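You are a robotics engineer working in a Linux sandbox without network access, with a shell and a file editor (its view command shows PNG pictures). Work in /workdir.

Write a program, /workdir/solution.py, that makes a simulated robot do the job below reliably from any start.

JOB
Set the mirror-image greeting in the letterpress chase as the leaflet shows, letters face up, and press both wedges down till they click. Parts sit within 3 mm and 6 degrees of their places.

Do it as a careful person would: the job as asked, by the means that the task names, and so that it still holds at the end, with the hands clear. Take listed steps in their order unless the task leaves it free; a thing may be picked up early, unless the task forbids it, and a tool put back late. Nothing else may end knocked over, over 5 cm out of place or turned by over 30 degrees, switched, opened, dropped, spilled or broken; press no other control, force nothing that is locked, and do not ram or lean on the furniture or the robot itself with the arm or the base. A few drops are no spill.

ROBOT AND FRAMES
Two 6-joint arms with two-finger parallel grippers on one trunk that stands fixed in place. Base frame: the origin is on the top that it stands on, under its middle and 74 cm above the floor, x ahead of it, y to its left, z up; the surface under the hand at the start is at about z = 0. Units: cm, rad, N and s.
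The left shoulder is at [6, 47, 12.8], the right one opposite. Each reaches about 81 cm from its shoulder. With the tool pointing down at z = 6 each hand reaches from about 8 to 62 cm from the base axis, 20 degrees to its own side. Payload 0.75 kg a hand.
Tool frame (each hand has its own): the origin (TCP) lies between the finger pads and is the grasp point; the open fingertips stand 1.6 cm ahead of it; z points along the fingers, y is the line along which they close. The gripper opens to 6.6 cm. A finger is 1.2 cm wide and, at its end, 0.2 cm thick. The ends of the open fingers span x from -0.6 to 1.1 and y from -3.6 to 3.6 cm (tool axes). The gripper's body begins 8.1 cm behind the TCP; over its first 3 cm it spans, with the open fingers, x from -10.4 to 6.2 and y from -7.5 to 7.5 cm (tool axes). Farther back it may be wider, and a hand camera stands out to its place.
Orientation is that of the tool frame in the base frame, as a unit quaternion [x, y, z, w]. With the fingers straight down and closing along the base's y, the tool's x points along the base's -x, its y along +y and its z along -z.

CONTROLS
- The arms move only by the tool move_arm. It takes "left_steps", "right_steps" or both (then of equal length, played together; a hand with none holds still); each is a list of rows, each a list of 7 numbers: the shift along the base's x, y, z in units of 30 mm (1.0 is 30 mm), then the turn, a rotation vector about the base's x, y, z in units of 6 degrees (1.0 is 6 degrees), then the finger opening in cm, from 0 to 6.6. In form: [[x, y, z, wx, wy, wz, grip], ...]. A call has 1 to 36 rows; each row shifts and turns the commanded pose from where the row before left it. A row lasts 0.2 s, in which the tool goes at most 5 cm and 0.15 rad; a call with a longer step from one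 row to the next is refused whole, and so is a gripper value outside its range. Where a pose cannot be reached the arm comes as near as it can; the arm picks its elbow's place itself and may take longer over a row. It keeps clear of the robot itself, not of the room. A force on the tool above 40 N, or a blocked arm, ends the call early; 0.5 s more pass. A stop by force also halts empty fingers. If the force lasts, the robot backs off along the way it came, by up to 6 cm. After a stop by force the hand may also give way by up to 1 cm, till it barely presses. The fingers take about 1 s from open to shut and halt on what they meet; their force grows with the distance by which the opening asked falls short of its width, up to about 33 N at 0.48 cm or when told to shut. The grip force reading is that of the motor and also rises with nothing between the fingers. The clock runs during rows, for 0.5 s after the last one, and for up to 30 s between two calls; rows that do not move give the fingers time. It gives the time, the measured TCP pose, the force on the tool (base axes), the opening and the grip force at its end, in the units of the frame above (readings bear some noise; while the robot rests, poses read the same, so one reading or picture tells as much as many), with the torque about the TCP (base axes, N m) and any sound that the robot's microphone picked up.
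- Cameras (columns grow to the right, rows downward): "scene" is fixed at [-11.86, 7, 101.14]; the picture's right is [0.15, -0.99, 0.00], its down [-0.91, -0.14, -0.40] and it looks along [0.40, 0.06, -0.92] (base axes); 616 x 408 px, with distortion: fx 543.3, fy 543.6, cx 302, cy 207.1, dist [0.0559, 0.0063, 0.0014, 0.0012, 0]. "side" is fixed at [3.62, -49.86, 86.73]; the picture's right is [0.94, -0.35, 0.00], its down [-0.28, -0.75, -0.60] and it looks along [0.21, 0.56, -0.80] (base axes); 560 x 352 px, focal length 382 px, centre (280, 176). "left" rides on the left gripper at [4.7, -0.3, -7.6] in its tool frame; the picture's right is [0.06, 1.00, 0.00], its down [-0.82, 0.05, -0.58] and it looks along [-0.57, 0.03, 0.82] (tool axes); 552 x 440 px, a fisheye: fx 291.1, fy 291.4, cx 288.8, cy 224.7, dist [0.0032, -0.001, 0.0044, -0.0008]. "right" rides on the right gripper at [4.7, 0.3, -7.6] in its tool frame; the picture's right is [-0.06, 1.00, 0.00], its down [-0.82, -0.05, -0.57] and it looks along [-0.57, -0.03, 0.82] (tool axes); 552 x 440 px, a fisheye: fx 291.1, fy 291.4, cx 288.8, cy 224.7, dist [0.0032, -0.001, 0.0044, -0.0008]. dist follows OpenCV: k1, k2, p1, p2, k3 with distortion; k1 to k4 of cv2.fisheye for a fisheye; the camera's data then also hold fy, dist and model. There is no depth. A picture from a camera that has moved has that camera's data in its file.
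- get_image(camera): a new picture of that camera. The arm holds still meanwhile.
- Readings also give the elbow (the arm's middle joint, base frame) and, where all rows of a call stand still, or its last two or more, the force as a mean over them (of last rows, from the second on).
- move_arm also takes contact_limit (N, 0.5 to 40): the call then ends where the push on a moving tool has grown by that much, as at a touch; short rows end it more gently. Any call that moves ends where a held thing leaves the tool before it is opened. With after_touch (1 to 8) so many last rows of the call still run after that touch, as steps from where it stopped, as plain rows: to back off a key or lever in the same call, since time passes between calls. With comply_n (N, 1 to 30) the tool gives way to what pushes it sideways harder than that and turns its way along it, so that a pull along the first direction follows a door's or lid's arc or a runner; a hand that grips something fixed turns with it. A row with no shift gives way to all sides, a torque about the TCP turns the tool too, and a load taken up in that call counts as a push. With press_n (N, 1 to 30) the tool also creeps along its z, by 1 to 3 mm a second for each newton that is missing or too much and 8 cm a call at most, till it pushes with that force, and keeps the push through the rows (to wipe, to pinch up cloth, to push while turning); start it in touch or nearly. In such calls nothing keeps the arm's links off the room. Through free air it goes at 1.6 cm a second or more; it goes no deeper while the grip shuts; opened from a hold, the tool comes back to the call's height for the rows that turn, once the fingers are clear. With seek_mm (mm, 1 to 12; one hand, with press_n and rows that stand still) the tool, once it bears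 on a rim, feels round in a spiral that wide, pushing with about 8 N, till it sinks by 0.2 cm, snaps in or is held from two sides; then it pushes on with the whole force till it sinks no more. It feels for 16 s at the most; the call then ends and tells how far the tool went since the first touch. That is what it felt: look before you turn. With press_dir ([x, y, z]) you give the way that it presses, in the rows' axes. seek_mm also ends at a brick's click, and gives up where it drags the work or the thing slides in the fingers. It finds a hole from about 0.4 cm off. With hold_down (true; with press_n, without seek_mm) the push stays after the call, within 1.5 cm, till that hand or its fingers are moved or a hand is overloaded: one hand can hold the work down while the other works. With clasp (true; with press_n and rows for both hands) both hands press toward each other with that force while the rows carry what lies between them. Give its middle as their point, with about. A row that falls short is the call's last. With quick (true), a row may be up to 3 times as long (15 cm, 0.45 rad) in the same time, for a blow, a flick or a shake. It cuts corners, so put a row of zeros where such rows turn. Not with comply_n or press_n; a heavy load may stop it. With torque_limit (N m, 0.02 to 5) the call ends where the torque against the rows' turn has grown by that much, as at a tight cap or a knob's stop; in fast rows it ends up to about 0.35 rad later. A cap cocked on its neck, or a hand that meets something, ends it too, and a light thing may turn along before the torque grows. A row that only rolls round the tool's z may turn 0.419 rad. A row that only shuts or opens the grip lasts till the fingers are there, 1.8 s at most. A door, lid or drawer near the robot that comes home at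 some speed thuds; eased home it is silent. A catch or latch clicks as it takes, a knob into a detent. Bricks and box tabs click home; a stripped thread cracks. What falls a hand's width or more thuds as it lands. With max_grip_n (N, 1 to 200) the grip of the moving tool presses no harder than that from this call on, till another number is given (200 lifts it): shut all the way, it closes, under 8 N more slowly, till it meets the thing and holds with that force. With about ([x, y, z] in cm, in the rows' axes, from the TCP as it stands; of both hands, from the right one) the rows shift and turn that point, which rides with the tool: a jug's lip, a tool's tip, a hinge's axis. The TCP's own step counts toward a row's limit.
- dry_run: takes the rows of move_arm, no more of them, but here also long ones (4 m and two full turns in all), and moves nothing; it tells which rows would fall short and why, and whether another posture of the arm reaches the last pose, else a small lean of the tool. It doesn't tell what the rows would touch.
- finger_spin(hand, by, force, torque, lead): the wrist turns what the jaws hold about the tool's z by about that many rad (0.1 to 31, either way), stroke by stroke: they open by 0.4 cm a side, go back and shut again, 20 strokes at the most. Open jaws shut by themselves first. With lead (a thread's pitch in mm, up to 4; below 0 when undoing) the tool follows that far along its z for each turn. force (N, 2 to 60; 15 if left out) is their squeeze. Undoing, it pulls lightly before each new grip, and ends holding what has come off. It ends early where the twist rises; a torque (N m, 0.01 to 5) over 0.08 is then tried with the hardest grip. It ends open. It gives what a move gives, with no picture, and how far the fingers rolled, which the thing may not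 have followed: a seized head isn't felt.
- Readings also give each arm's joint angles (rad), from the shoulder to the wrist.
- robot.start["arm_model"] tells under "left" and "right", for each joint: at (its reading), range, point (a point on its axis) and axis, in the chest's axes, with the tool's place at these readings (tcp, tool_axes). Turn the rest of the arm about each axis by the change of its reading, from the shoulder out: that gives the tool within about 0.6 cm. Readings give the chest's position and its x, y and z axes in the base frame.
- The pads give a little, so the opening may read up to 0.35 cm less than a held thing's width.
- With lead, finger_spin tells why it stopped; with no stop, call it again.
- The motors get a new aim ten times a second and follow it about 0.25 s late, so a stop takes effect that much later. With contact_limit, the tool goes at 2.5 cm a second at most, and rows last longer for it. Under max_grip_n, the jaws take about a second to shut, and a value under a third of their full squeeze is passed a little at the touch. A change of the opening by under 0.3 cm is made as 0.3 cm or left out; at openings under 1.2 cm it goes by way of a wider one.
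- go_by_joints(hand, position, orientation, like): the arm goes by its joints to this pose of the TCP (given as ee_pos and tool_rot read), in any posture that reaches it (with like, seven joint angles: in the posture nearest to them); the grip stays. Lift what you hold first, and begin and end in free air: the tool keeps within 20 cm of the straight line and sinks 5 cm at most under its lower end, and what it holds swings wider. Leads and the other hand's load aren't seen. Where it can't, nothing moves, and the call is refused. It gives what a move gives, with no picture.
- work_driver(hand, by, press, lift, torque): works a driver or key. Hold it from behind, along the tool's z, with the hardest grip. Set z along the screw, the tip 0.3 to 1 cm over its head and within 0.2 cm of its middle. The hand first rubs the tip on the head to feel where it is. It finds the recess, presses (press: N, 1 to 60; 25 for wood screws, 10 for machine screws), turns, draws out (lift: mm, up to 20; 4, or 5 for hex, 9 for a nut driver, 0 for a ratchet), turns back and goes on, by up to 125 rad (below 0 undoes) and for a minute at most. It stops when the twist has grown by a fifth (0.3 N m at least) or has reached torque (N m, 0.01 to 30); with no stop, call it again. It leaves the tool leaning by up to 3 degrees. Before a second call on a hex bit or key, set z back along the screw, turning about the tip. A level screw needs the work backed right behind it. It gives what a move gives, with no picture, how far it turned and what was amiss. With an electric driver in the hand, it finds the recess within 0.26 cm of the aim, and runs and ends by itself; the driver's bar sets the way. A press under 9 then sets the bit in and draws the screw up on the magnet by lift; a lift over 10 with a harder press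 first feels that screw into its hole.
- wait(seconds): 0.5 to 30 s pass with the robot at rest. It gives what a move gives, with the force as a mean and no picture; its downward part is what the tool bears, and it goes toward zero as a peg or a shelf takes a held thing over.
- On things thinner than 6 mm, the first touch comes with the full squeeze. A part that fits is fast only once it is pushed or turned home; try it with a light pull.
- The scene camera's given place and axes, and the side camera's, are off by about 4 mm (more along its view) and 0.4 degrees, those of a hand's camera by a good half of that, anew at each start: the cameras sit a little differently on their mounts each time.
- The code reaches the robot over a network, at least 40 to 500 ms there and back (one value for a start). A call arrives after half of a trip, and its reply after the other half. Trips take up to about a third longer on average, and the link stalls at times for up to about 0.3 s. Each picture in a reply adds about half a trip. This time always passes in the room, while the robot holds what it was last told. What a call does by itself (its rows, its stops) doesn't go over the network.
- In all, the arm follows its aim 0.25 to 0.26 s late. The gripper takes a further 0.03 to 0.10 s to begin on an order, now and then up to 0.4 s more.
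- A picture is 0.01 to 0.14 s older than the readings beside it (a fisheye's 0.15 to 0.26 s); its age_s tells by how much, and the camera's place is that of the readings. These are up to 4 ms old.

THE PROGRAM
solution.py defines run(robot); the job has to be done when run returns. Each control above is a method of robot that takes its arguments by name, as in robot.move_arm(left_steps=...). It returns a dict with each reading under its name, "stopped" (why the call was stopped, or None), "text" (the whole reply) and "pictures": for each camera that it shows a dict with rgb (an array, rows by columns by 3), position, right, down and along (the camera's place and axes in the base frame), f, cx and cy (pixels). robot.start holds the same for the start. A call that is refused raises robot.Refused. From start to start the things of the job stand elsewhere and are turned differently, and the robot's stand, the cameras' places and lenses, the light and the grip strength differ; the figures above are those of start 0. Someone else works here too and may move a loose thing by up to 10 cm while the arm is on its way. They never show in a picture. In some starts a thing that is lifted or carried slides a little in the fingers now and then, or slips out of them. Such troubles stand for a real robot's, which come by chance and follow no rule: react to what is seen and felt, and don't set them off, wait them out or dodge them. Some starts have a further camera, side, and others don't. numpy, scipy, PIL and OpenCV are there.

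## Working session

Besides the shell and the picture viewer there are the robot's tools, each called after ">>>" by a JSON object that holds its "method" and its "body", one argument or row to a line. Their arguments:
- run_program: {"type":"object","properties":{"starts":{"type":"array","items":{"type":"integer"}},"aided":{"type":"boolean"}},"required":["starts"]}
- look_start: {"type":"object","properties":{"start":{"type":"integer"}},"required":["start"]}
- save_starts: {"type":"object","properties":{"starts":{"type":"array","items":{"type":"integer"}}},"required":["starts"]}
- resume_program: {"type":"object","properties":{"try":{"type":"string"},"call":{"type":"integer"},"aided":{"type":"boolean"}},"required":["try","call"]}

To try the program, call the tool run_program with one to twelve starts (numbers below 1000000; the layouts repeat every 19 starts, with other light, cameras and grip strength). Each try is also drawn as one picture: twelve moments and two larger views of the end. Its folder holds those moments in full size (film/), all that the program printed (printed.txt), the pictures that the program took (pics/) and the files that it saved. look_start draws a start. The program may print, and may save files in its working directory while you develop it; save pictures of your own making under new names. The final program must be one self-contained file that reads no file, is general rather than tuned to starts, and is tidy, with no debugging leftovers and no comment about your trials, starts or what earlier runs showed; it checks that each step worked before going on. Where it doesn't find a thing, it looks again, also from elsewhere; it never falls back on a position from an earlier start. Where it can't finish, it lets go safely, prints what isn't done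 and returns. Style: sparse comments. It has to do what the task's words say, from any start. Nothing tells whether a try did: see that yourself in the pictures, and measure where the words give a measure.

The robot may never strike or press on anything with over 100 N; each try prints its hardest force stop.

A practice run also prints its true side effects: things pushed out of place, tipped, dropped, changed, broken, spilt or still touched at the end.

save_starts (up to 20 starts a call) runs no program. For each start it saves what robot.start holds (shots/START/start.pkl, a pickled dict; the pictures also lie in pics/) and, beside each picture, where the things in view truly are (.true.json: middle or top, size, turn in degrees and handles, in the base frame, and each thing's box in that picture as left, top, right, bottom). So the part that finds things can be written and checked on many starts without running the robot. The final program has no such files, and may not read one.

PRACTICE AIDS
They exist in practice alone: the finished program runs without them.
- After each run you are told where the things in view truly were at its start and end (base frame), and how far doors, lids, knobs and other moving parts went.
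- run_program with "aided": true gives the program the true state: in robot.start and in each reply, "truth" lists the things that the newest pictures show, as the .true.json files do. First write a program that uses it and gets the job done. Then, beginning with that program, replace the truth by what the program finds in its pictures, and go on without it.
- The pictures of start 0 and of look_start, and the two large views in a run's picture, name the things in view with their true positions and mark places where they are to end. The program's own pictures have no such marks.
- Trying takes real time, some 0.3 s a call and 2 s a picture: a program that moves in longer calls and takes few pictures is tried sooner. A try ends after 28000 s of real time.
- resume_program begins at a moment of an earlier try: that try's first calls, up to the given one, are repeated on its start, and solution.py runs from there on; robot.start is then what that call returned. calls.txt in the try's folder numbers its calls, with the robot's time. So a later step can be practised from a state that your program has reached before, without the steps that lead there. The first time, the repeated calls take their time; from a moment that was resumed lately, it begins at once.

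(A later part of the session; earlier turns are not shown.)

```bash
cd /workdir && ls && wc -l src/*.py && cat build.sh && cat src/head.py && cat src/job.py
```

```text
a1.py
a10.py
a11.py
a12.py
a13.py
a14.py
a2.py
a3.py
a4.py
a5.py
a6.py
a7.py
a8.py
a9.py
b1.py
b2.py
build.sh
c1.py
c2.py
c3.py
c4.py
c5.py
c6.py
core.py
dev.py
devtools.py
kin.py
pics
runs
seg.sh
shots
solution.py
src
src_v1
start0
sumlog.py
tmp
tools_mont.py
vis0.py
vis1.py
  238 src/arm.py
  112 src/devtail.py
   22 src/exp_ctl.py
   18 src/exp_ident.py
   42 src/glyphs.py
   16 src/head.py
  346 src/job.py
  127 src/plan.py
  601 src/see.py
  157 src/world.py
 1679 total
#!/bin/bash
cd /workdir
cat src/head.py src/glyphs.py src/see.py src/arm.py src/world.py src/plan.py src/job.py > core.py
if [ "$1" = final ]; then grep -v '#DEV' core.py > solution.py; else cat core.py src/devtail.py > solution.py; fi
python -c "import solution"
"""Set the mirror-image THANK YOU in the letterpress chase and press both wedges home.

Known shapes are fitted to the edges in the hand cameras' pictures. One Kalman filter holds the poses of
all things together with the errors of the arms' readings and camera mounts. Lengths in cm, angles in rad.
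"""
import contextlib
import itertools
import re

import cv2
import numpy as np
from scipy import ndimage
from scipy.spatial import ConvexHull
from scipy.spatial.transform import Rotation

# Block width, and the outline of its face in units of 0.1 mm.


# ---------------------------------------------------------------- the job

LEANS = span(24, 8) * DEG
GRIP_DEPTH = 0.75


def layout():
    """Each part's pose in the chase, in the leaflet's order, packed into the corner where the first line begins."""
    places, (left, y) = {}, (-INNER[0], INNER[1])
    for line, bar in zip(LINES, BARS):
        x = left
        for name in line:
            width = GLYPHS[name][0]
            places[name] = pose((x + width / 2, y - BLOCK_DEPTH / 2, BED))
            x += width
        y -= BLOCK_DEPTH + BAR_SIDE
        places[bar] = pose((left + BARS[bar] / 2, y + BAR_SIDE / 2, BED))
    x = left + BARS["first long bar"] + BAR_SIDE
    places["short bar"] = pose((x - BAR_SIDE / 2, INNER[1] - BARS["short bar"] / 2, BED), Z * np.pi / 2)
    places["long wedge"] = pose(((LUGS[0][1][0] + LUGS[1][0][0]) / 2, (y - INNER[1]) / 2, BED))
    places["short wedge"] = pose(((x + INNER[0]) / 2, (LUGS[2][1][1] + LUGS[3][0][1]) / 2, BED), Z * np.pi / 2)
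    return places


PLACES = layout()


def homes(part):
    return np.array([PLACES[part.name] @ pose(w=Z * a) for a in np.arange(0, 6, part.period)])


def offset(part, T):
    """Shift and turn of a pose in the chase from the part's place."""
    return min((difference(T, home) for home in homes(part)), key=lambda d: norm(d[3:]))


def grips(part, any_way):
    """Tool poses in the part's frame: closing across its y, and if allowed its x or off its middle."""
    turns = range(4) if any_way and part.size[0] < 5 else (0, 2)
    spots = (-3.5, 0, 3.5) if any_way and part.name in BARS else (0,)
    return np.array([tool_at((x, 0, part.size[2] - GRIP_DEPTH), k * np.pi / 2, lean)
                     for x in spots for k in turns for lean in LEANS])


def gripped_width(part, grip):
    return part.size[np.abs(grip[..., :3, 1]).argmax(-1)]


def lean_of(T):
    return np.arccos(np.clip(-T[..., 2, 2], -1, 1))


class Job(Scout):
    def __init__(self, robot):
        super().__init__(robot)
        self.clicked, self.failed = set(), []

    def run(self):
        for arm in self.arms:
            arm.anchor()
        self.overview()
        for arm in self.arms[::-1]:
            self.calibrate(arm)
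        self.find(list(self.parts.values()))
        self.finish()

    def finish(self):
        for _ in range(45):
            todo = [self.parts[name] for name in PLACES if not self.in_place(self.parts[name])]
            loose = [self.parts[name] for name in WEDGES if name not in self.clicked]
            if todo:
                self.set(todo[0])
            elif loose:
                self.press(loose[0])
            else:
                break
        self.inspect(self.chase.T[:3, 3])
        for arm in self.arms:
            self.park(arm)

    def in_place(self, part):
        if not part.known or part.parent is not self.chase:
            return False
        off = np.abs(offset(part, part.T))
        return off[:2].max() < 0.25 and off[2] < 0.4 and norm(off[3:]) < 4 * DEG

    def set(self, part):
        """One step towards the part's place."""
        self.find([part])
        off = offset(part, part.T)
        if part.parent is self.chase and part.name not in WEDGES and norm(off[:3]) < 1.8 and norm(off[3:]) < 20 * DEG:
            self.shove(part, -X if off[0] > -off[1] else Y)
        else:
            self.move(part)
        if part.parent is self.chase and not self.seen(part):
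            self.confirm(part)

    def confirm(self, part):
        if not any(self.inspect(part.world()[:3, 3], self.chase, part, height=h, roll=r) for h, r in ((9, None), (8, 1.5))):
            self.lose(part)

    # ---- choosing how

    def grip_costs(self, arm, T, options):
        """Cost of holding a part at each of the poses T in each of the ways."""
        tools = T[..., None, :, :] @ options
        cost = np.maximum(self.cost(arm, tools), self.cost(arm, raised(tools, TRAVEL))) + 6 * lean_of(options) ** 2
        for other, tool in self.failed:
            near = (norm(tip_of(tools) - tip_of(tool)) < 2) & (norm(norm(tools[..., :3, :3] - tool[:3, :3])) < 0.3)
            cost += 15 * near * (other is arm)
        return cost

    def crowding(self, part, options, spread=2.0):
        tools = part.world() @ options @ TIP
        reach = gripped_width(part, options)[:, None] / 2
        fingers = np.array([tools[:, :3, 3] + s * (reach + out + 0.42 * up) * tools[:, :3, 1] + side * tools[:, :3, 0]
                            - up * tools[:, :3, 2] for s, out, up, side in grid((1, -1), (0.2, spread / 2), (0, 1), (-0.6, 0.6))])
        gap = np.min([b.clearance(fingers).min(0) for b in self.bodies() if b is not part], axis=0)
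        return 40 * np.clip(0.1 - gap, 0, 1)

    def free_poses(self, part):
        points = grid(np.arange(15, 50, 3), np.arange(-24, 28, 3), [0])
        room = np.min([b.distance(points) for b in self.bodies() if b is not part]
                      + [norm(points - s) - 2 for s in self.spots] + [-self.intrusion(points) - 2], axis=0)
        points = points[room > min(part.size[:2].max() / 2 + 2.8, room.max() - 0.5)]
        return np.array([pose(p, Z * a) for p in points for a in np.arange(0, 360, 30) * DEG])

    def plans(self, part):
        """Ways to take the part to its place, or else to a spot on the table from where that is easier."""
        straight, any_way, places = grips(part, False), grips(part, True), homes(part)
        plans, into = [], {}
        for arm in self.arms:
            into[arm] = self.grip_costs(arm, self.chase.T @ places, straight)
            total = into[arm] + self.grip_costs(arm, part.world(), straight) + self.crowding(part, straight)
            plans += [(c + (arm in self.parked), arm, straight[j], self.chase, places[i])
                      for (i, j), c in np.ndenumerate(total)]
        if min(map(first, plans)) > 8:
            stops = self.free_poses(part)
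            onward = np.min([(self.grip_costs(a, stops, straight) + into[a].min(0)).min(1) for a in self.arms], 0)
            for arm in self.arms:
                total = (self.grip_costs(arm, stops, any_way) + onward[:, None] + 7 + np.abs(tip_of(any_way)[:, 0])
                         + self.grip_costs(arm, part.world(), any_way) + self.crowding(part, any_way))
                plans += [(total[i, j], arm, any_way[j], None, stops[i]) for j, i in enumerate(total.argmin(0))]
        return sorted(plans, key=first)

    def move(self, part):
        for _ in range(12):
            cost, arm, grip, parent, goal = self.plans(part)[0]
            ends = part.world() @ grip, (parent.T @ goal if parent else goal) @ grip
            self.make_way(arm)
            beyond = [end for end in ends if not arm.can_follow([raised(end, TRAVEL), end])]
            if not beyond:
                break
            self.failed += [(arm, end) for end in beyond]
        if beyond or cost > 1e3:
            raise Stuck("cannot reach the " + part.name)
        if self.pick(arm, part, grip):
            done = self.insert(arm, part, goal) if parent else self.put_down(arm, part, goal)
            if not done and self.holds(arm):
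                self.failed.append((arm, ends[1]))
                self.abandon(arm)

    # ---- handling

    def pick(self, arm, part, grip):
        width, planned = gripped_width(part, grip), part.world()
        spread = min((2.0, 1.4, 0.9), key=lambda s: self.crowding(part, grip[None], s)[0])
        reached = self.travel(arm, raised(planned @ grip, TRAVEL), width + spread)
        for height, tolerance in ((planned[2, 3] + part.size[2] + 1.0, spread / 6), (0, 0.15)):
            if not self.look(arm, part):
                self.confirm(part)
                return False
            change = difference(part.world(), planned)
            if norm(change[:3]) > 2 or norm(change[3:]) > 0.25:
                return False
            if not (reached and arm.settle(raised(part.world() @ grip, height), tolerance)):
                self.failed.append((arm, planned @ grip))
                return False
        arm.set_grip(0)
        if not -0.45 < arm.width - width < 0.2:
            arm.set_grip(width + spread)
            return False
        held = inv(arm.T) @ part.world()
        across = np.abs(held[1, :3]).argmax()
        held[:3, :3] = rot(np.cross(held[:3, across], Y) * np.sign(held[1, across])) @ held[:3, :3]
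        held[1, 3] = 0
        part.reset(arm.tool, held, IN_HAND)
        arm.held = part
        arm.go(raised(arm.T, TRAVEL), pace=1.5)
        return self.holds(arm) and (self.look(arm, part) or True)

    def holds(self, arm):
        """False once the part has slipped out; it is then to be looked for below."""
        part = arm.held
        if part and arm.width < part.size.min() - 0.5:
            arm.held = None
            self.lose(part)
        return arm.held is not None

    def bring(self, arm, goal, tolerance):
        """Move the held part to a pose."""
        return self.holds(arm) and arm.settle(goal @ inv(arm.held.T), tolerance) and self.holds(arm)

    def release(self, arm, parent, spread):
        part = arm.held
        T = inv(parent.T) @ part.world() if parent else part.world()
        arm.relax()
        arm.set_grip(arm.width + spread)
        arm.held = None
        rest = BED + 0.12 * (part.name in WEDGES) if parent else 0
        part.reset(parent, pose((*T[:2, 3], rest), Z * yaw_of(T)), level(0.15, 3))
        arm.go(raised(arm.T, TRAVEL), pace=1.2)
        self.look(arm, part)
        return True

    def put_down(self, arm, part, goal):
        self.travel(arm, raised(goal @ inv(part.T), TRAVEL))
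        if not self.holds(arm):
            return False
        self.look(arm, part)
        return self.bring(arm, shifted(goal, Z), 0.4) and self.bring(arm, goal, 0.15) and self.release(arm, None, 2)

    def abandon(self, arm):
        """Put the held part down wherever there is room."""
        part = arm.held
        stops = self.free_poses(part)
        for i in self.grip_costs(arm, stops, inv(part.T)[None])[:, 0].argsort()[::5][:4]:
            if not self.holds(arm) or self.put_down(arm, part, stops[i]):
                return
        raise Stuck("could not put down the " + part.name)

    def insert(self, arm, part, home):
        """Lower the part a little way off its place, and slide it up against what is there already."""
        def at(x, y, z):
            return self.chase.T @ shifted(home, (x, y, z))

        def off():
            return offset(part, inv(self.chase.T) @ part.world())

        hover, lift = 2.7, 0.3 if part.name in LINES[1] else 0.15
        if part.name in GLYPHS:
            aside, snug, spread, tolerance = (0.45, -0.4), (-0.15, 0.15), 1.5, 0.2
        elif part.name == "short bar":
            aside, snug, spread, tolerance = (1.05, -0.45), (1.05, 0.12), 0.7, 0.15
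        elif part.name in BARS:
            aside, snug, spread, tolerance = (0.45, -1.05), (-0.12, -1.05), 0.7, 0.15
        else:
            aside, snug, spread, tolerance, hover, lift = (0, 0), None, 1.2, 0.08, 2.0, 0.55
        for _ in range(4):
            goal = at(*aside, 0)
            if not (self.travel(arm, raised(goal @ inv(part.T), TRAVEL)) and self.holds(arm)):
                return False
            if not self.look(arm, self.chase, part) or norm((at(*aside, 0) - goal)[:3, 3]) > 2:
                continue
            if not self.bring(arm, at(*aside, hover), 2 * tolerance):
                continue
            self.look(arm, part)
            if not (self.bring(arm, at(*aside, hover), tolerance) and self.bring(arm, at(*aside, lift), 0.25)):
                continue
            self.jostle(part)
            for _ in range(3 if snug else 0):
                if self.holds(arm) and np.abs(off()[:3] - [*snug, lift]).max() > 0.22:
                    arm.go(at(*snug, lift) @ inv(part.T), pace=1.2, touching=True)
            if self.holds(arm):
                self.look(arm, part)
                if off()[2] < lift + 0.3 and norm(off()[3:]) < 5 * DEG:
                    return self.release(arm, self.chase, spread)
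        return False

    def jostle(self, part):
        """Allow for what a push in the chase may shift."""
        self.chase.loosen(level(0.1, 0.5))
        for other in self.parts.values():
            if other.parent is self.chase and norm((other.world() - part.world())[:3, 3]) < 8:
                other.loosen(level(0.06, 1))
        if part.parent is not self.chase:
            part.loosen(np.array(IN_HAND) / 2)

    def pusher(self, tip, yaws):
        """The hand and the pose for putting the shut fingertips at a point."""
        options = np.array([tool_at(tip, yaw, lean) for yaw in yaws for lean in LEANS])
        costs = [self.grip_costs(arm, np.eye(4), options) + (arm in self.parked) for arm in self.arms]
        i, j = np.unravel_index(np.argmin(costs), np.shape(costs))
        return self.arms[i], options[j]

    def shove(self, part, way):
        """Push the part along an axis of the chase with the flat of the shut fingers until it is home."""
        half = np.abs(PLACES[part.name][:3, :3] @ part.size) @ np.abs(way) / 2
        height = BED + part.size[2] - 0.7

        def tip(T, back):
            return apply(self.chase.T, [*(T[:3, 3] - way * (half + back))[:2], height])

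        def at(T, back):
            return shifted(tool, tip(T, back) - tip_of(tool))

        yaw = yaw_of(self.chase.T) + np.arctan2(-way[0], way[1])
        arm, tool = self.pusher(tip(part.T, 0.75), (yaw, yaw + np.pi))
        self.travel(arm, raised(tool, TRAVEL - 1), 0)
        self.look(arm, self.chase)
        if not (arm.settle(raised(at(part.T, 0.8), 3.6), 0.2) and arm.settle(at(part.T, 0.8), 0.15)):
            self.failed.append((arm, tool))
            return
        home = part.T.copy()
        home[:3, 3] += way * (way @ (PLACES[part.name] - part.T)[:3, 3])
        for _ in range(3):
            arm.go(at(home, 0.1), pace=0.5, touching=True)
            short = way @ self.chase.T[:3, :3].T @ (tip(home, 0.3) - tip_of(arm.T))
            if short < -0.05:
                break
        part.reset(self.chase, shifted(home, -way * max(short, 0)), level(0.15, 1.5))
        self.jostle(part)
        arm.go(at(home, 0.6), pace=1.2)
        arm.go(raised(at(home, 0.6), TRAVEL), pace=1.5)
        arm.set_grip(OPEN)
        self.look(arm, part)

    def press(self, part):
        def top():
            return apply(part.world(), Z * part.size[2])

        arm, tool = self.pusher(top(), yaw_of(part.world()) + np.arange(4) * np.pi / 2)
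        self.travel(arm, raised(tool, TRAVEL), 0)
        self.look(arm, self.chase)
        clicks = arm.clicks
        if arm.settle(shifted(tool, top() - tip_of(tool) + Z * 0.5), 0.2):
            for force in (16, 30):
                arm.send([], 10, press_n=force, press_dir=[0, 0, -1])
                if arm.clicks > clicks:
                    self.clicked.add(part.name)
                    break
        arm.go(raised(arm.T, TRAVEL), pace=1.2)
        if part.name in self.clicked:
            part.T = shifted(part.T, Z * (BED - part.T[2, 3]))
        else:
            self.failed.append((arm, tool))
            self.confirm(part)


def run(robot):
    try:
        Job(robot).run()
    except Stuck as why:
        print("Not done:", why)
```

```bash
cd /workdir && cat src/arm.py src/world.py
```

```text
# ---------------------------------------------------------------- the arms

MOVING_JOINTS = [0, 1, 3, 4, 5, 6]
JOINT_ERRORS = np.array([1.0, 0.8, 0.8, 2.5, 2.5, 3.5]) * DEG
JOINT_FRICTION = np.array([2.3, 12, 6.5, 1.3, 2.5, 2.2]) * 1e-3
PLAY = np.array([0.08, 0.08, 0.08, 0.3 * DEG, 0.3 * DEG, 0.3 * DEG])
MOUNT_ERRORS = np.array([0.25, 0.2, 0.3, 0.25 * DEG, 0.25 * DEG, 0.25 * DEG])
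TIP = pose((0.44, 0, 1.56))
OPEN = 6.6
ROW_UNITS = np.array([3, 3, 3, 6 * DEG, 6 * DEG, 6 * DEG])


def tool_at(tip, yaw, lean=0.0):
    """Tool pose with the fingertips at tip, closing along the y of yaw, and leant about that line."""
    return pose(tip, Z * yaw) @ pose(w=Y * (np.pi + lean)) @ inv(TIP)


def tip_of(T):
    return (T @ TIP)[..., :3, 3]


def closing_yaw(T):
    return np.arctan2(-T[..., 0, 1], T[..., 1, 1])


def shifted(T, by):
    return pose(by) @ T


def raised(T, height):
    """The tool pose T with its fingertips no lower than height."""
    T = np.array(T)
    T[..., 2, 3] += np.maximum(height - tip_of(T)[..., 2], 0)
    return T


def difference(a, b):
    return np.r_[a[:3, 3] - b[:3, 3], rotvec(a[:3, :3] @ b[:3, :3].T)]


def read_pose(reply, side):
    T = pose(reply[side + "_ee_pos"])
    T[:3, :3] = Rotation.from_quat(reply[side + "_tool_rot"]).as_matrix()
    return T


class Joints(Frame):
    """The tool where the readings put it once each joint's constant error is added."""

    def __init__(self, flt, parent, start, side):
        model = start["arm_model"][side]
        chest = from_axes(start["chest position"], np.transpose(start["chest axes"]))
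        self.home = np.array(model["at"])[MOVING_JOINTS]
        self.pivots = apply(chest, model["point"])[MOVING_JOINTS]
        self.axes = unit(np.array(model["axis"]) @ chest[:3, :3].T)[MOVING_JOINTS]
        self.rest = chest @ from_axes(model["tcp"], np.transpose(model["tool_axes"]))
        self.error, self.q, self.reading = np.zeros(6), self.home, self.rest
        super().__init__(flt, parent, self.rest, JOINT_ERRORS)

    def forward(self, q):
        T, screws = np.eye(4), []
        for pivot, axis, angle in zip(self.pivots, self.axes, q - self.home):
            screws.append(np.r_[np.cross(apply(T, pivot), T[:3, :3] @ axis), T[:3, :3] @ axis])
            turn = pose(w=axis * angle)
            turn[:3, 3] = pivot - turn[:3, :3] @ pivot
            T = T @ turn
        return T @ self.rest, np.array(screws).T

    def solve(self, goal, q, tilt=20, free=1.0):
        weight = np.array([1, 1, 1, tilt, tilt, 20])
        for _ in range(30):
            T, J = self.forward(q)
            miss = difference(goal, T) * weight
            if norm(miss) < 1e-3:
                break
            J[:3] += np.cross(J[3:].T, T[:3, 3]).T
            J *= weight[:, None] * free
            step = np.linalg.solve(J.T @ J + 0.3 * np.eye(6), J.T @ miss)
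            q = q + step / max(1, np.abs(step).max() / 0.4)
        return q

    def nudge(self, step):
        self.error = self.error + step
        self.T = self.forward(self.q + self.error)[0] @ inv(self.forward(self.q)[0]) @ self.reading

    def own_twist(self):
        return self.forward(self.q + self.error)[1]


class Arm:
    def __init__(self, robot, flt, side):
        self.robot, self.side = robot, side
        self.base = Frame(flt, sd=[0.4, 0.4, 0.4, 0.002, 0.002, 0.002])
        self.joints = Joints(flt, self.base, robot.start, side)
        self.tool = Frame(flt, self.joints, sd=PLAY)
        self.command = read_pose(robot.start, side)
        self.mount = inv(self.command) @ camera_pose(robot.start["pictures"][side])
        self.camera = Frame(flt, self.tool, self.mount, MOUNT_ERRORS)
        self.fingers = Fingers(flt, self.tool)
        self.shoulder, elbow, _, wrist = self.joints.pivots[1:5]
        self.links = norm(elbow - self.shoulder), norm(wrist - elbow), norm(self.joints.rest[:3, 3] - wrist)
        self.outward = np.sign(self.shoulder[1])
        self.grip, self.held, self.sag, self.clicks = OPEN, None, np.zeros(6), 0
        self.take(robot.start)

    def take(self, reply):
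        self.reply, self.width = reply, reply[self.side + "_grip_width"]
        self.clicks += bool(re.search("heard:.*(snap|click)", reply.get("text", "")))
        self.locate(read_pose(reply, self.side), np.array(reply[self.side + "_joint angles"])[MOVING_JOINTS])

    def locate(self, reading, q):
        joints = self.joints
        q = joints.solve(reading, q)
        keep = np.exp(-norm(q - joints.q) / 0.25)
        self.tool.loosen(PLAY * np.sqrt(1 - keep ** 2), keep)
        self.tool.T = pose(self.tool.T[:3, 3] * keep, rotvec(self.tool.T) * keep)
        joints.q, joints.reading = q, reading
        joints.nudge(0)

    @property
    def T(self):
        return self.tool.world()

    def wrist(self, T):
        return T[..., :3, 3] - self.links[2] * T[..., :3, 2] - self.shoulder

    def heading(self, T):
        wrist = self.wrist(T)
        return np.arctan2(wrist[..., 1], wrist[..., 0])

    def roll(self, T):
        return wrap(closing_yaw(T) - self.heading(T))

    def strain(self, T):
        """Cost of poses: stretched out, rolled far, or with the elbow swung out beside the robot."""
        upper, fore, _ = self.links
        wrist, roll = self.wrist(T), np.abs(self.roll(T))
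        flat, d = norm(wrist[..., :2]), norm(wrist)
        bend = np.arccos(np.clip((upper ** 2 + d ** 2 - fore ** 2) / (2 * upper * d), -1, 1))
        elbow = upper * np.cos(np.arctan2(wrist[..., 2], flat) + bend) * wrist[..., 1] / flat * self.outward
        cost = 0.15 * np.maximum(d - 53, 0) ** 2 + 6 * np.maximum(elbow - 1.2, 0) ** 2 + 0.1 * roll
        cost += np.maximum(roll / DEG - 150, 0) ** 2 / 50
        return cost + 1e3 * ((d < 14) | (d > upper + fore - 1.5) | (roll > 167 * DEG))

    def angles_for(self, T):
        """The joint readings at which the tool is truly at T."""
        joints = self.joints
        q = joints.q.copy()
        q[0] -= self.outward * (self.heading(T) - self.heading(joints.reading))
        q[5] += self.outward * (self.roll(T) - self.roll(joints.reading))
        return joints.solve(inv(self.base.T) @ T @ inv(self.tool.T), q) - joints.error

    def path(self, a, b, count=None, pace=4.0):
        """Poses along the straight line from a to b, rolling the way that the wrist can."""
        yaws = [self.heading(T) + self.roll(T) for T in (a, b)]
        rests = [rot(-Z * yaw) @ T[:3, :3] for yaw, T in zip(yaws, (a, b))]
        tilt, turn, shift = rotvec(rests[1] @ rests[0].T), yaws[1] - yaws[0], b[:3, 3] - a[:3, 3]
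        count = count or int(max(norm(shift) / pace, (abs(turn) + norm(tilt)) / 0.14)) + 1
        poses = np.array([pose(a[:3, 3] + shift * s, Z * (yaws[0] + turn * s)) @ pose(w=tilt * s)
                          for s in np.linspace(0, 1, count + 1)])
        poses[:, :3, :3] = poses[:, :3, :3] @ rests[0]
        return poses

    def rows(self, poses):
        return [[*map(float, difference(b, a) / ROW_UNITS), self.grip] for a, b in zip(poses, poses[1:])]

    def can_follow(self, poses):
        goals = [self.command] + [self.joints.forward(self.angles_for(T))[0] for T in poses]
        rows = [row for a, b in zip(goals, goals[1:]) for row in self.rows(self.path(a, b, 3))]
        try:
            return "would fall short" not in self.robot.dry_run(**{self.side + "_steps": rows})["text"]
        except self.robot.Refused:
            return True

    def anchor(self):
        """Command the pose that is read, so that the steps from here on add up to known aims."""
        names = "_ee_pos", "_tool_rot", "_joint angles"
        position, orientation, like = ([float(x) for x in self.reply[self.side + name]] for name in names)
        self.command = read_pose(self.reply, self.side)
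        with contextlib.suppress(self.robot.Refused):
            self.take(self.robot.go_by_joints(hand=self.side, position=position, orientation=orientation, like=like))

    def send(self, aims, rest=1, **options):
        """Pass through the aims, each given as joint angles. True unless the move was cut short."""
        rows = []
        for q in aims:
            start, self.command = self.command, self.joints.forward(q)[0]
            rows += self.rows(self.path(start, self.command, pace=4.8))
        rows += [[0.0] * 6 + [self.grip]] * rest
        for i in range(0, len(rows), 36):
            self.take(self.robot.move_arm(**{self.side + "_steps": rows[i:i + 36]}, **options))
            done = not self.reply["stopped"] and "out of reach" not in self.reply["text"]
            if not done or "press_n" in options:
                self.anchor()
                break
        return done

    def go(self, T, grip=None, pace=3.5, touching=False, **options):
        """One straight move to T, allowing for the joints' sag and friction."""
        self.grip = self.grip if grip is None else float(np.clip(grip, 0, OPEN))
        joints = self.joints
        start, goal = joints.q, self.angles_for(T)
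        end = joints.forward(goal)[0]
        if abs(goal - start)[1] < 0.004 and abs(goal - start).max() < 0.03:
            end = joints.forward(joints.solve(end, start, 3, np.arange(6) != 1))[0]
        angles = [start]
        for step in self.path(joints.reading, end, pace=pace)[1:]:
            angles.append(joints.solve(step, angles[-1]))
        ways = np.clip(np.diff(angles, axis=0) / 1e-3, -1, 1)
        aims = angles + self.sag + JOINT_FRICTION * np.r_[ways[:1], ways]
        done = self.send(aims[int(len(aims) < 3):], **options)
        if done and not touching:
            lag, moved = aims[-1] - joints.q, joints.q - start
            sliding = (moved * ways[-1] > 1e-3) & (np.abs(ways[-1]) == 1)
            sag = np.where(sliding, lag - JOINT_FRICTION * ways[-1], lag + np.clip(self.sag - lag, -JOINT_FRICTION, JOINT_FRICTION))
            self.sag = self.sag + (sag - self.sag) * (0.9 if norm(moved) > 0.2 else 0.6)
        return done

    def miss(self, T):
        off = np.abs(difference(T @ TIP, self.T @ TIP))
        return max(norm(off[:2]), off[2] / 1.5, 5 * norm(off[3:]))

    def settle(self, T, tolerance, tries=3):
        """Repeat the move until the fingertips are within tolerance of where T puts them; false if kept from it."""
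        for _ in range(tries):
            if self.miss(T) > tolerance and not self.go(T, pace=1.3):
                return False
        return self.miss(T) < tolerance + 0.25

    def relax(self):
        """Aim where the arm is, so that it no longer pushes."""
        self.send([self.joints.q + self.sag])

    def set_grip(self, width):
        self.grip = float(np.clip(width, 0, OPEN))
        self.send([], 1 + int(abs(width - self.width) / 1.6))


# ---------------------------------------------------------------- keeping track of things

SURE_OF_LUGS = 600
IN_HAND = [0.2, 0.08, 0.2, 2 * DEG, 4 * DEG, 2 * DEG]


class World:
    """What is known of the chase, the parts and the arms, kept up to date from pictures."""

    def __init__(self, robot):
        self.robot, self.filter = robot, Filter()
        self.arms = [Arm(robot, self.filter, side) for side in ("left", "right")]
        self.chase = Chase(self.filter)
        self.parts = {name: Part(self.filter, name) for name in (*GLYPHS, *BARS, *WEDGES)}
        self.spots, self.report, self.lug_votes = [], {}, 0.0

    def bodies(self):
        return [b for b in (self.chase, *self.parts.values()) if b.known]

    def picture(self, camera):
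        return View(self.robot.get_image(camera=camera)["pictures"][camera])

    def look(self, arm, *wanted):
        """Bring all that shows up to date, and search for the wanted bodies if they have moved. True if they show."""
        view = self.view = self.picture(arm.side)
        arm.locate(view.T @ inv(arm.mount), arm.joints.q)
        view.T = arm.camera.world()
        arm.fingers.open_to(arm.width, arm.held is None and arm.width > 1)
        for body in self.bodies():
            body.loosen(self.drift(body) * view.inside(view.project(body.world()[:3, 3]), -40))
        self.track(view, arm)
        for body in wanted:
            if body.known and self.report[body][1] < 0.7:
                self.recover(view, arm, body)
        if self.seen(self.chase) and self.lug_votes < SURE_OF_LUGS:
            self.turn_chase(view, arm)
        self.detect(view, arm)
        return all(map(self.seen, wanted))

    def drift(self, body):
        if body.parent not in (None, self.chase):
            return np.array([0.04, 0.02, 0.04, 0.5 * DEG, 1 * DEG, 0.5 * DEG])
        return level(0.03, 0.1) if body is self.chase else level(0.03, 0.5)

    def track(self, view, arm):
        """Fit from where things are expected, and from where their colours suggest; leave out what fits ill."""
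        bodies, saved = self.bodies() + [arm.fingers], self.filter.save()
        fits = []
        for guess in [0] + align(view, arm.camera, bodies):
            P, self.report = fit(view, arm.camera, bodies, guess)
            doubtful = [b for b in self.bodies() if self.doubt(b)]
            if doubtful:
                self.filter.restore(saved)
                P, self.report = fit(view, arm.camera, bodies, guess, doubtful)
            found = sum(count * share for count, share in self.report.values())
            fits.append((found * (0.95 if fits else 1), P, self.report, self.filter.save()))
            self.filter.restore(saved)
        _, self.filter.P, self.report, saved = max(fits, key=first)
        self.filter.restore(saved)

    def seen(self, body):
        expected, share = self.report.get(body, (0, 0))
        return body.known and expected >= 10 and share >= 0.55

    def doubt(self, body):
        return self.report[body][0] >= 10 and not self.seen(body)

    def refit(self, view, arm, body, T, sd):
        """Fit one body afresh from the pose T, and keep that if more of its edges are found than before."""
        saved, before = self.filter.save(), (self.filter.P.copy(), self.report)
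        best = self.report.get(body, (0, 0))[1] + 0.05 if body.known else 0
        body.reset(body.parent, inv(body.parent.world()) @ T if body.parent else T, sd)
        body.known = True
        bodies = self.bodies() + [arm.fingers]
        muted = [b for b in bodies if b is not body and b.parent is not body]
        self.filter.P, self.report = fit(view, arm.camera, bodies, 0, muted, (6, 4, 2))
        if self.seen(body) and self.report[body][1] > best:
            return True
        self.filter.restore(saved)
        self.filter.P, self.report = before
        return False

    def recover(self, view, arm, body):
        """Search round a body that does not show well where it was thought to be."""
        T = body.world()
        depth = view.render([b for b in self.bodies() if body not in (b, b.parent)] + [arm.fingers])[0]
        if body is self.chase:
            searches, sd = [flat_steps(12, 1, span(40, 5) * DEG), flat_steps(1, 0.25, span(5, 1) * DEG)], level(0.5, 2)
        elif body is arm.held:
            pivot = inv(T) @ arm.T @ TIP
            slides = poses_of(grid(span(0.9, 0.15), [0], span(0.6, 0.15), [0], span(24, 4) * DEG, [0]))
            searches, sd = [pivot @ slides @ inv(pivot)], IN_HAND
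        else:
            searches, sd = [flat_steps(1.2, 0.15, span(24, 4) * DEG)], level(0.3, 5)
        if self.refit(view, arm, body, T, sd) and self.report[body][1] > 0.7:
            return
        for steps in searches:
            score, T = view.search(body, T, steps, depth)
        if score > 0.5:
            self.refit(view, arm, body, T, sd)

    def lose(self, part):
        part.reset(None, part.world(), 0)
        part.known = False
        self.spots.insert(0, part.T[:3, 3])

    def turn_chase(self, view, arm):
        """The lugs tell which way round the chase lies."""
        chase, others = self.chase, self.bodies()[1:] + [arm.fingers]
        poses, shown = [chase.T, chase.T @ pose(w=Z * np.pi)], []
        for chase.T in poses:
            shown.append(view.render([chase] + others)[1])
        lugs = [(a == IRON) & (b == STEEL) for a, b in (shown, shown[::-1])]
        bed = (shown[0] == STEEL) & (shown[1] == STEEL)
        if bed.any():
            dark = (view.light < 0.62 * np.median(view.light[bed])) - 0.5
            self.lug_votes += dark[lugs[0]].sum() - dark[lugs[1]].sum()
        chase.T, self.lug_votes = poses[int(self.lug_votes < 0)], abs(self.lug_votes)

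    def detect(self, view, arm):
        """Name the patches that no known part explains, and note the rest as spots to look at."""
        depth, material = view.render(self.bodies() + [arm.fingers])
        for outline, mask, whole in view.blobs(material):
            spot = view.ground(outline.mean(0), 1.2)
            if norm(spot - view.eye) > 36:
                continue
            found = self.identify(view, outline, mask, depth) if whole else None
            if found:
                part, T = found
                self.refit(view, arm, part, T, level(1.5, 8))
            self.note(spot)

    def note(self, spot):
        if all(norm(spot - s) > 3 for s in self.spots):
            self.spots.append(spot)
        self.spots = [s for s in self.spots if not any(p.known and p.distance(s) < 1.3 for p in self.parts.values())]

    def identify(self, view, outline, mask, depth):
        loose = [p for p in self.parts.values() if not p.known or p.parent is None and not self.seen(p)]
        orange = view.looks[ORANGE][mask].mean() > 0.6
        names = WEDGES if orange else ("first long bar", "short bar", "A")
        share, T, like = max(((*view.overlay(self.parts[n], outline, 0), self.parts[n]) for n in names), key=first)
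        if share < 0.72:
            return None
        if like.material != WOOD:
            twins = [p for p in loose if (p.size == like.size).all() and share > 0.8]
            twins = [p for p in twins if not p.known or norm(p.T[:3, 3] - T[:3, 3]) < 12]
            return (min(twins, key=lambda p: p.known), T) if twins else None
        steps = flat_steps(0.2, 0.2, np.arange(0, 360, 10) * DEG)
        rough = sorted(((*view.search(self.parts[n], T, steps, depth), self.parts[n]) for n in GLYPHS), key=first)
        steps = flat_steps(0.16, 0.08, span(6, 3) * DEG)
        fine = sorted(((*view.search(p, T, steps, depth), p) for _, T, p in rough[-4:]), key=first)
        score, T, part = fine[-1]
        T = max((score, T), view.search(part, T @ pose(w=Z * np.pi), steps, depth), key=first)[1]
        return (part, T) if score > 0.6 and score > fine[-2][0] + 0.08 and part in loose else None
```

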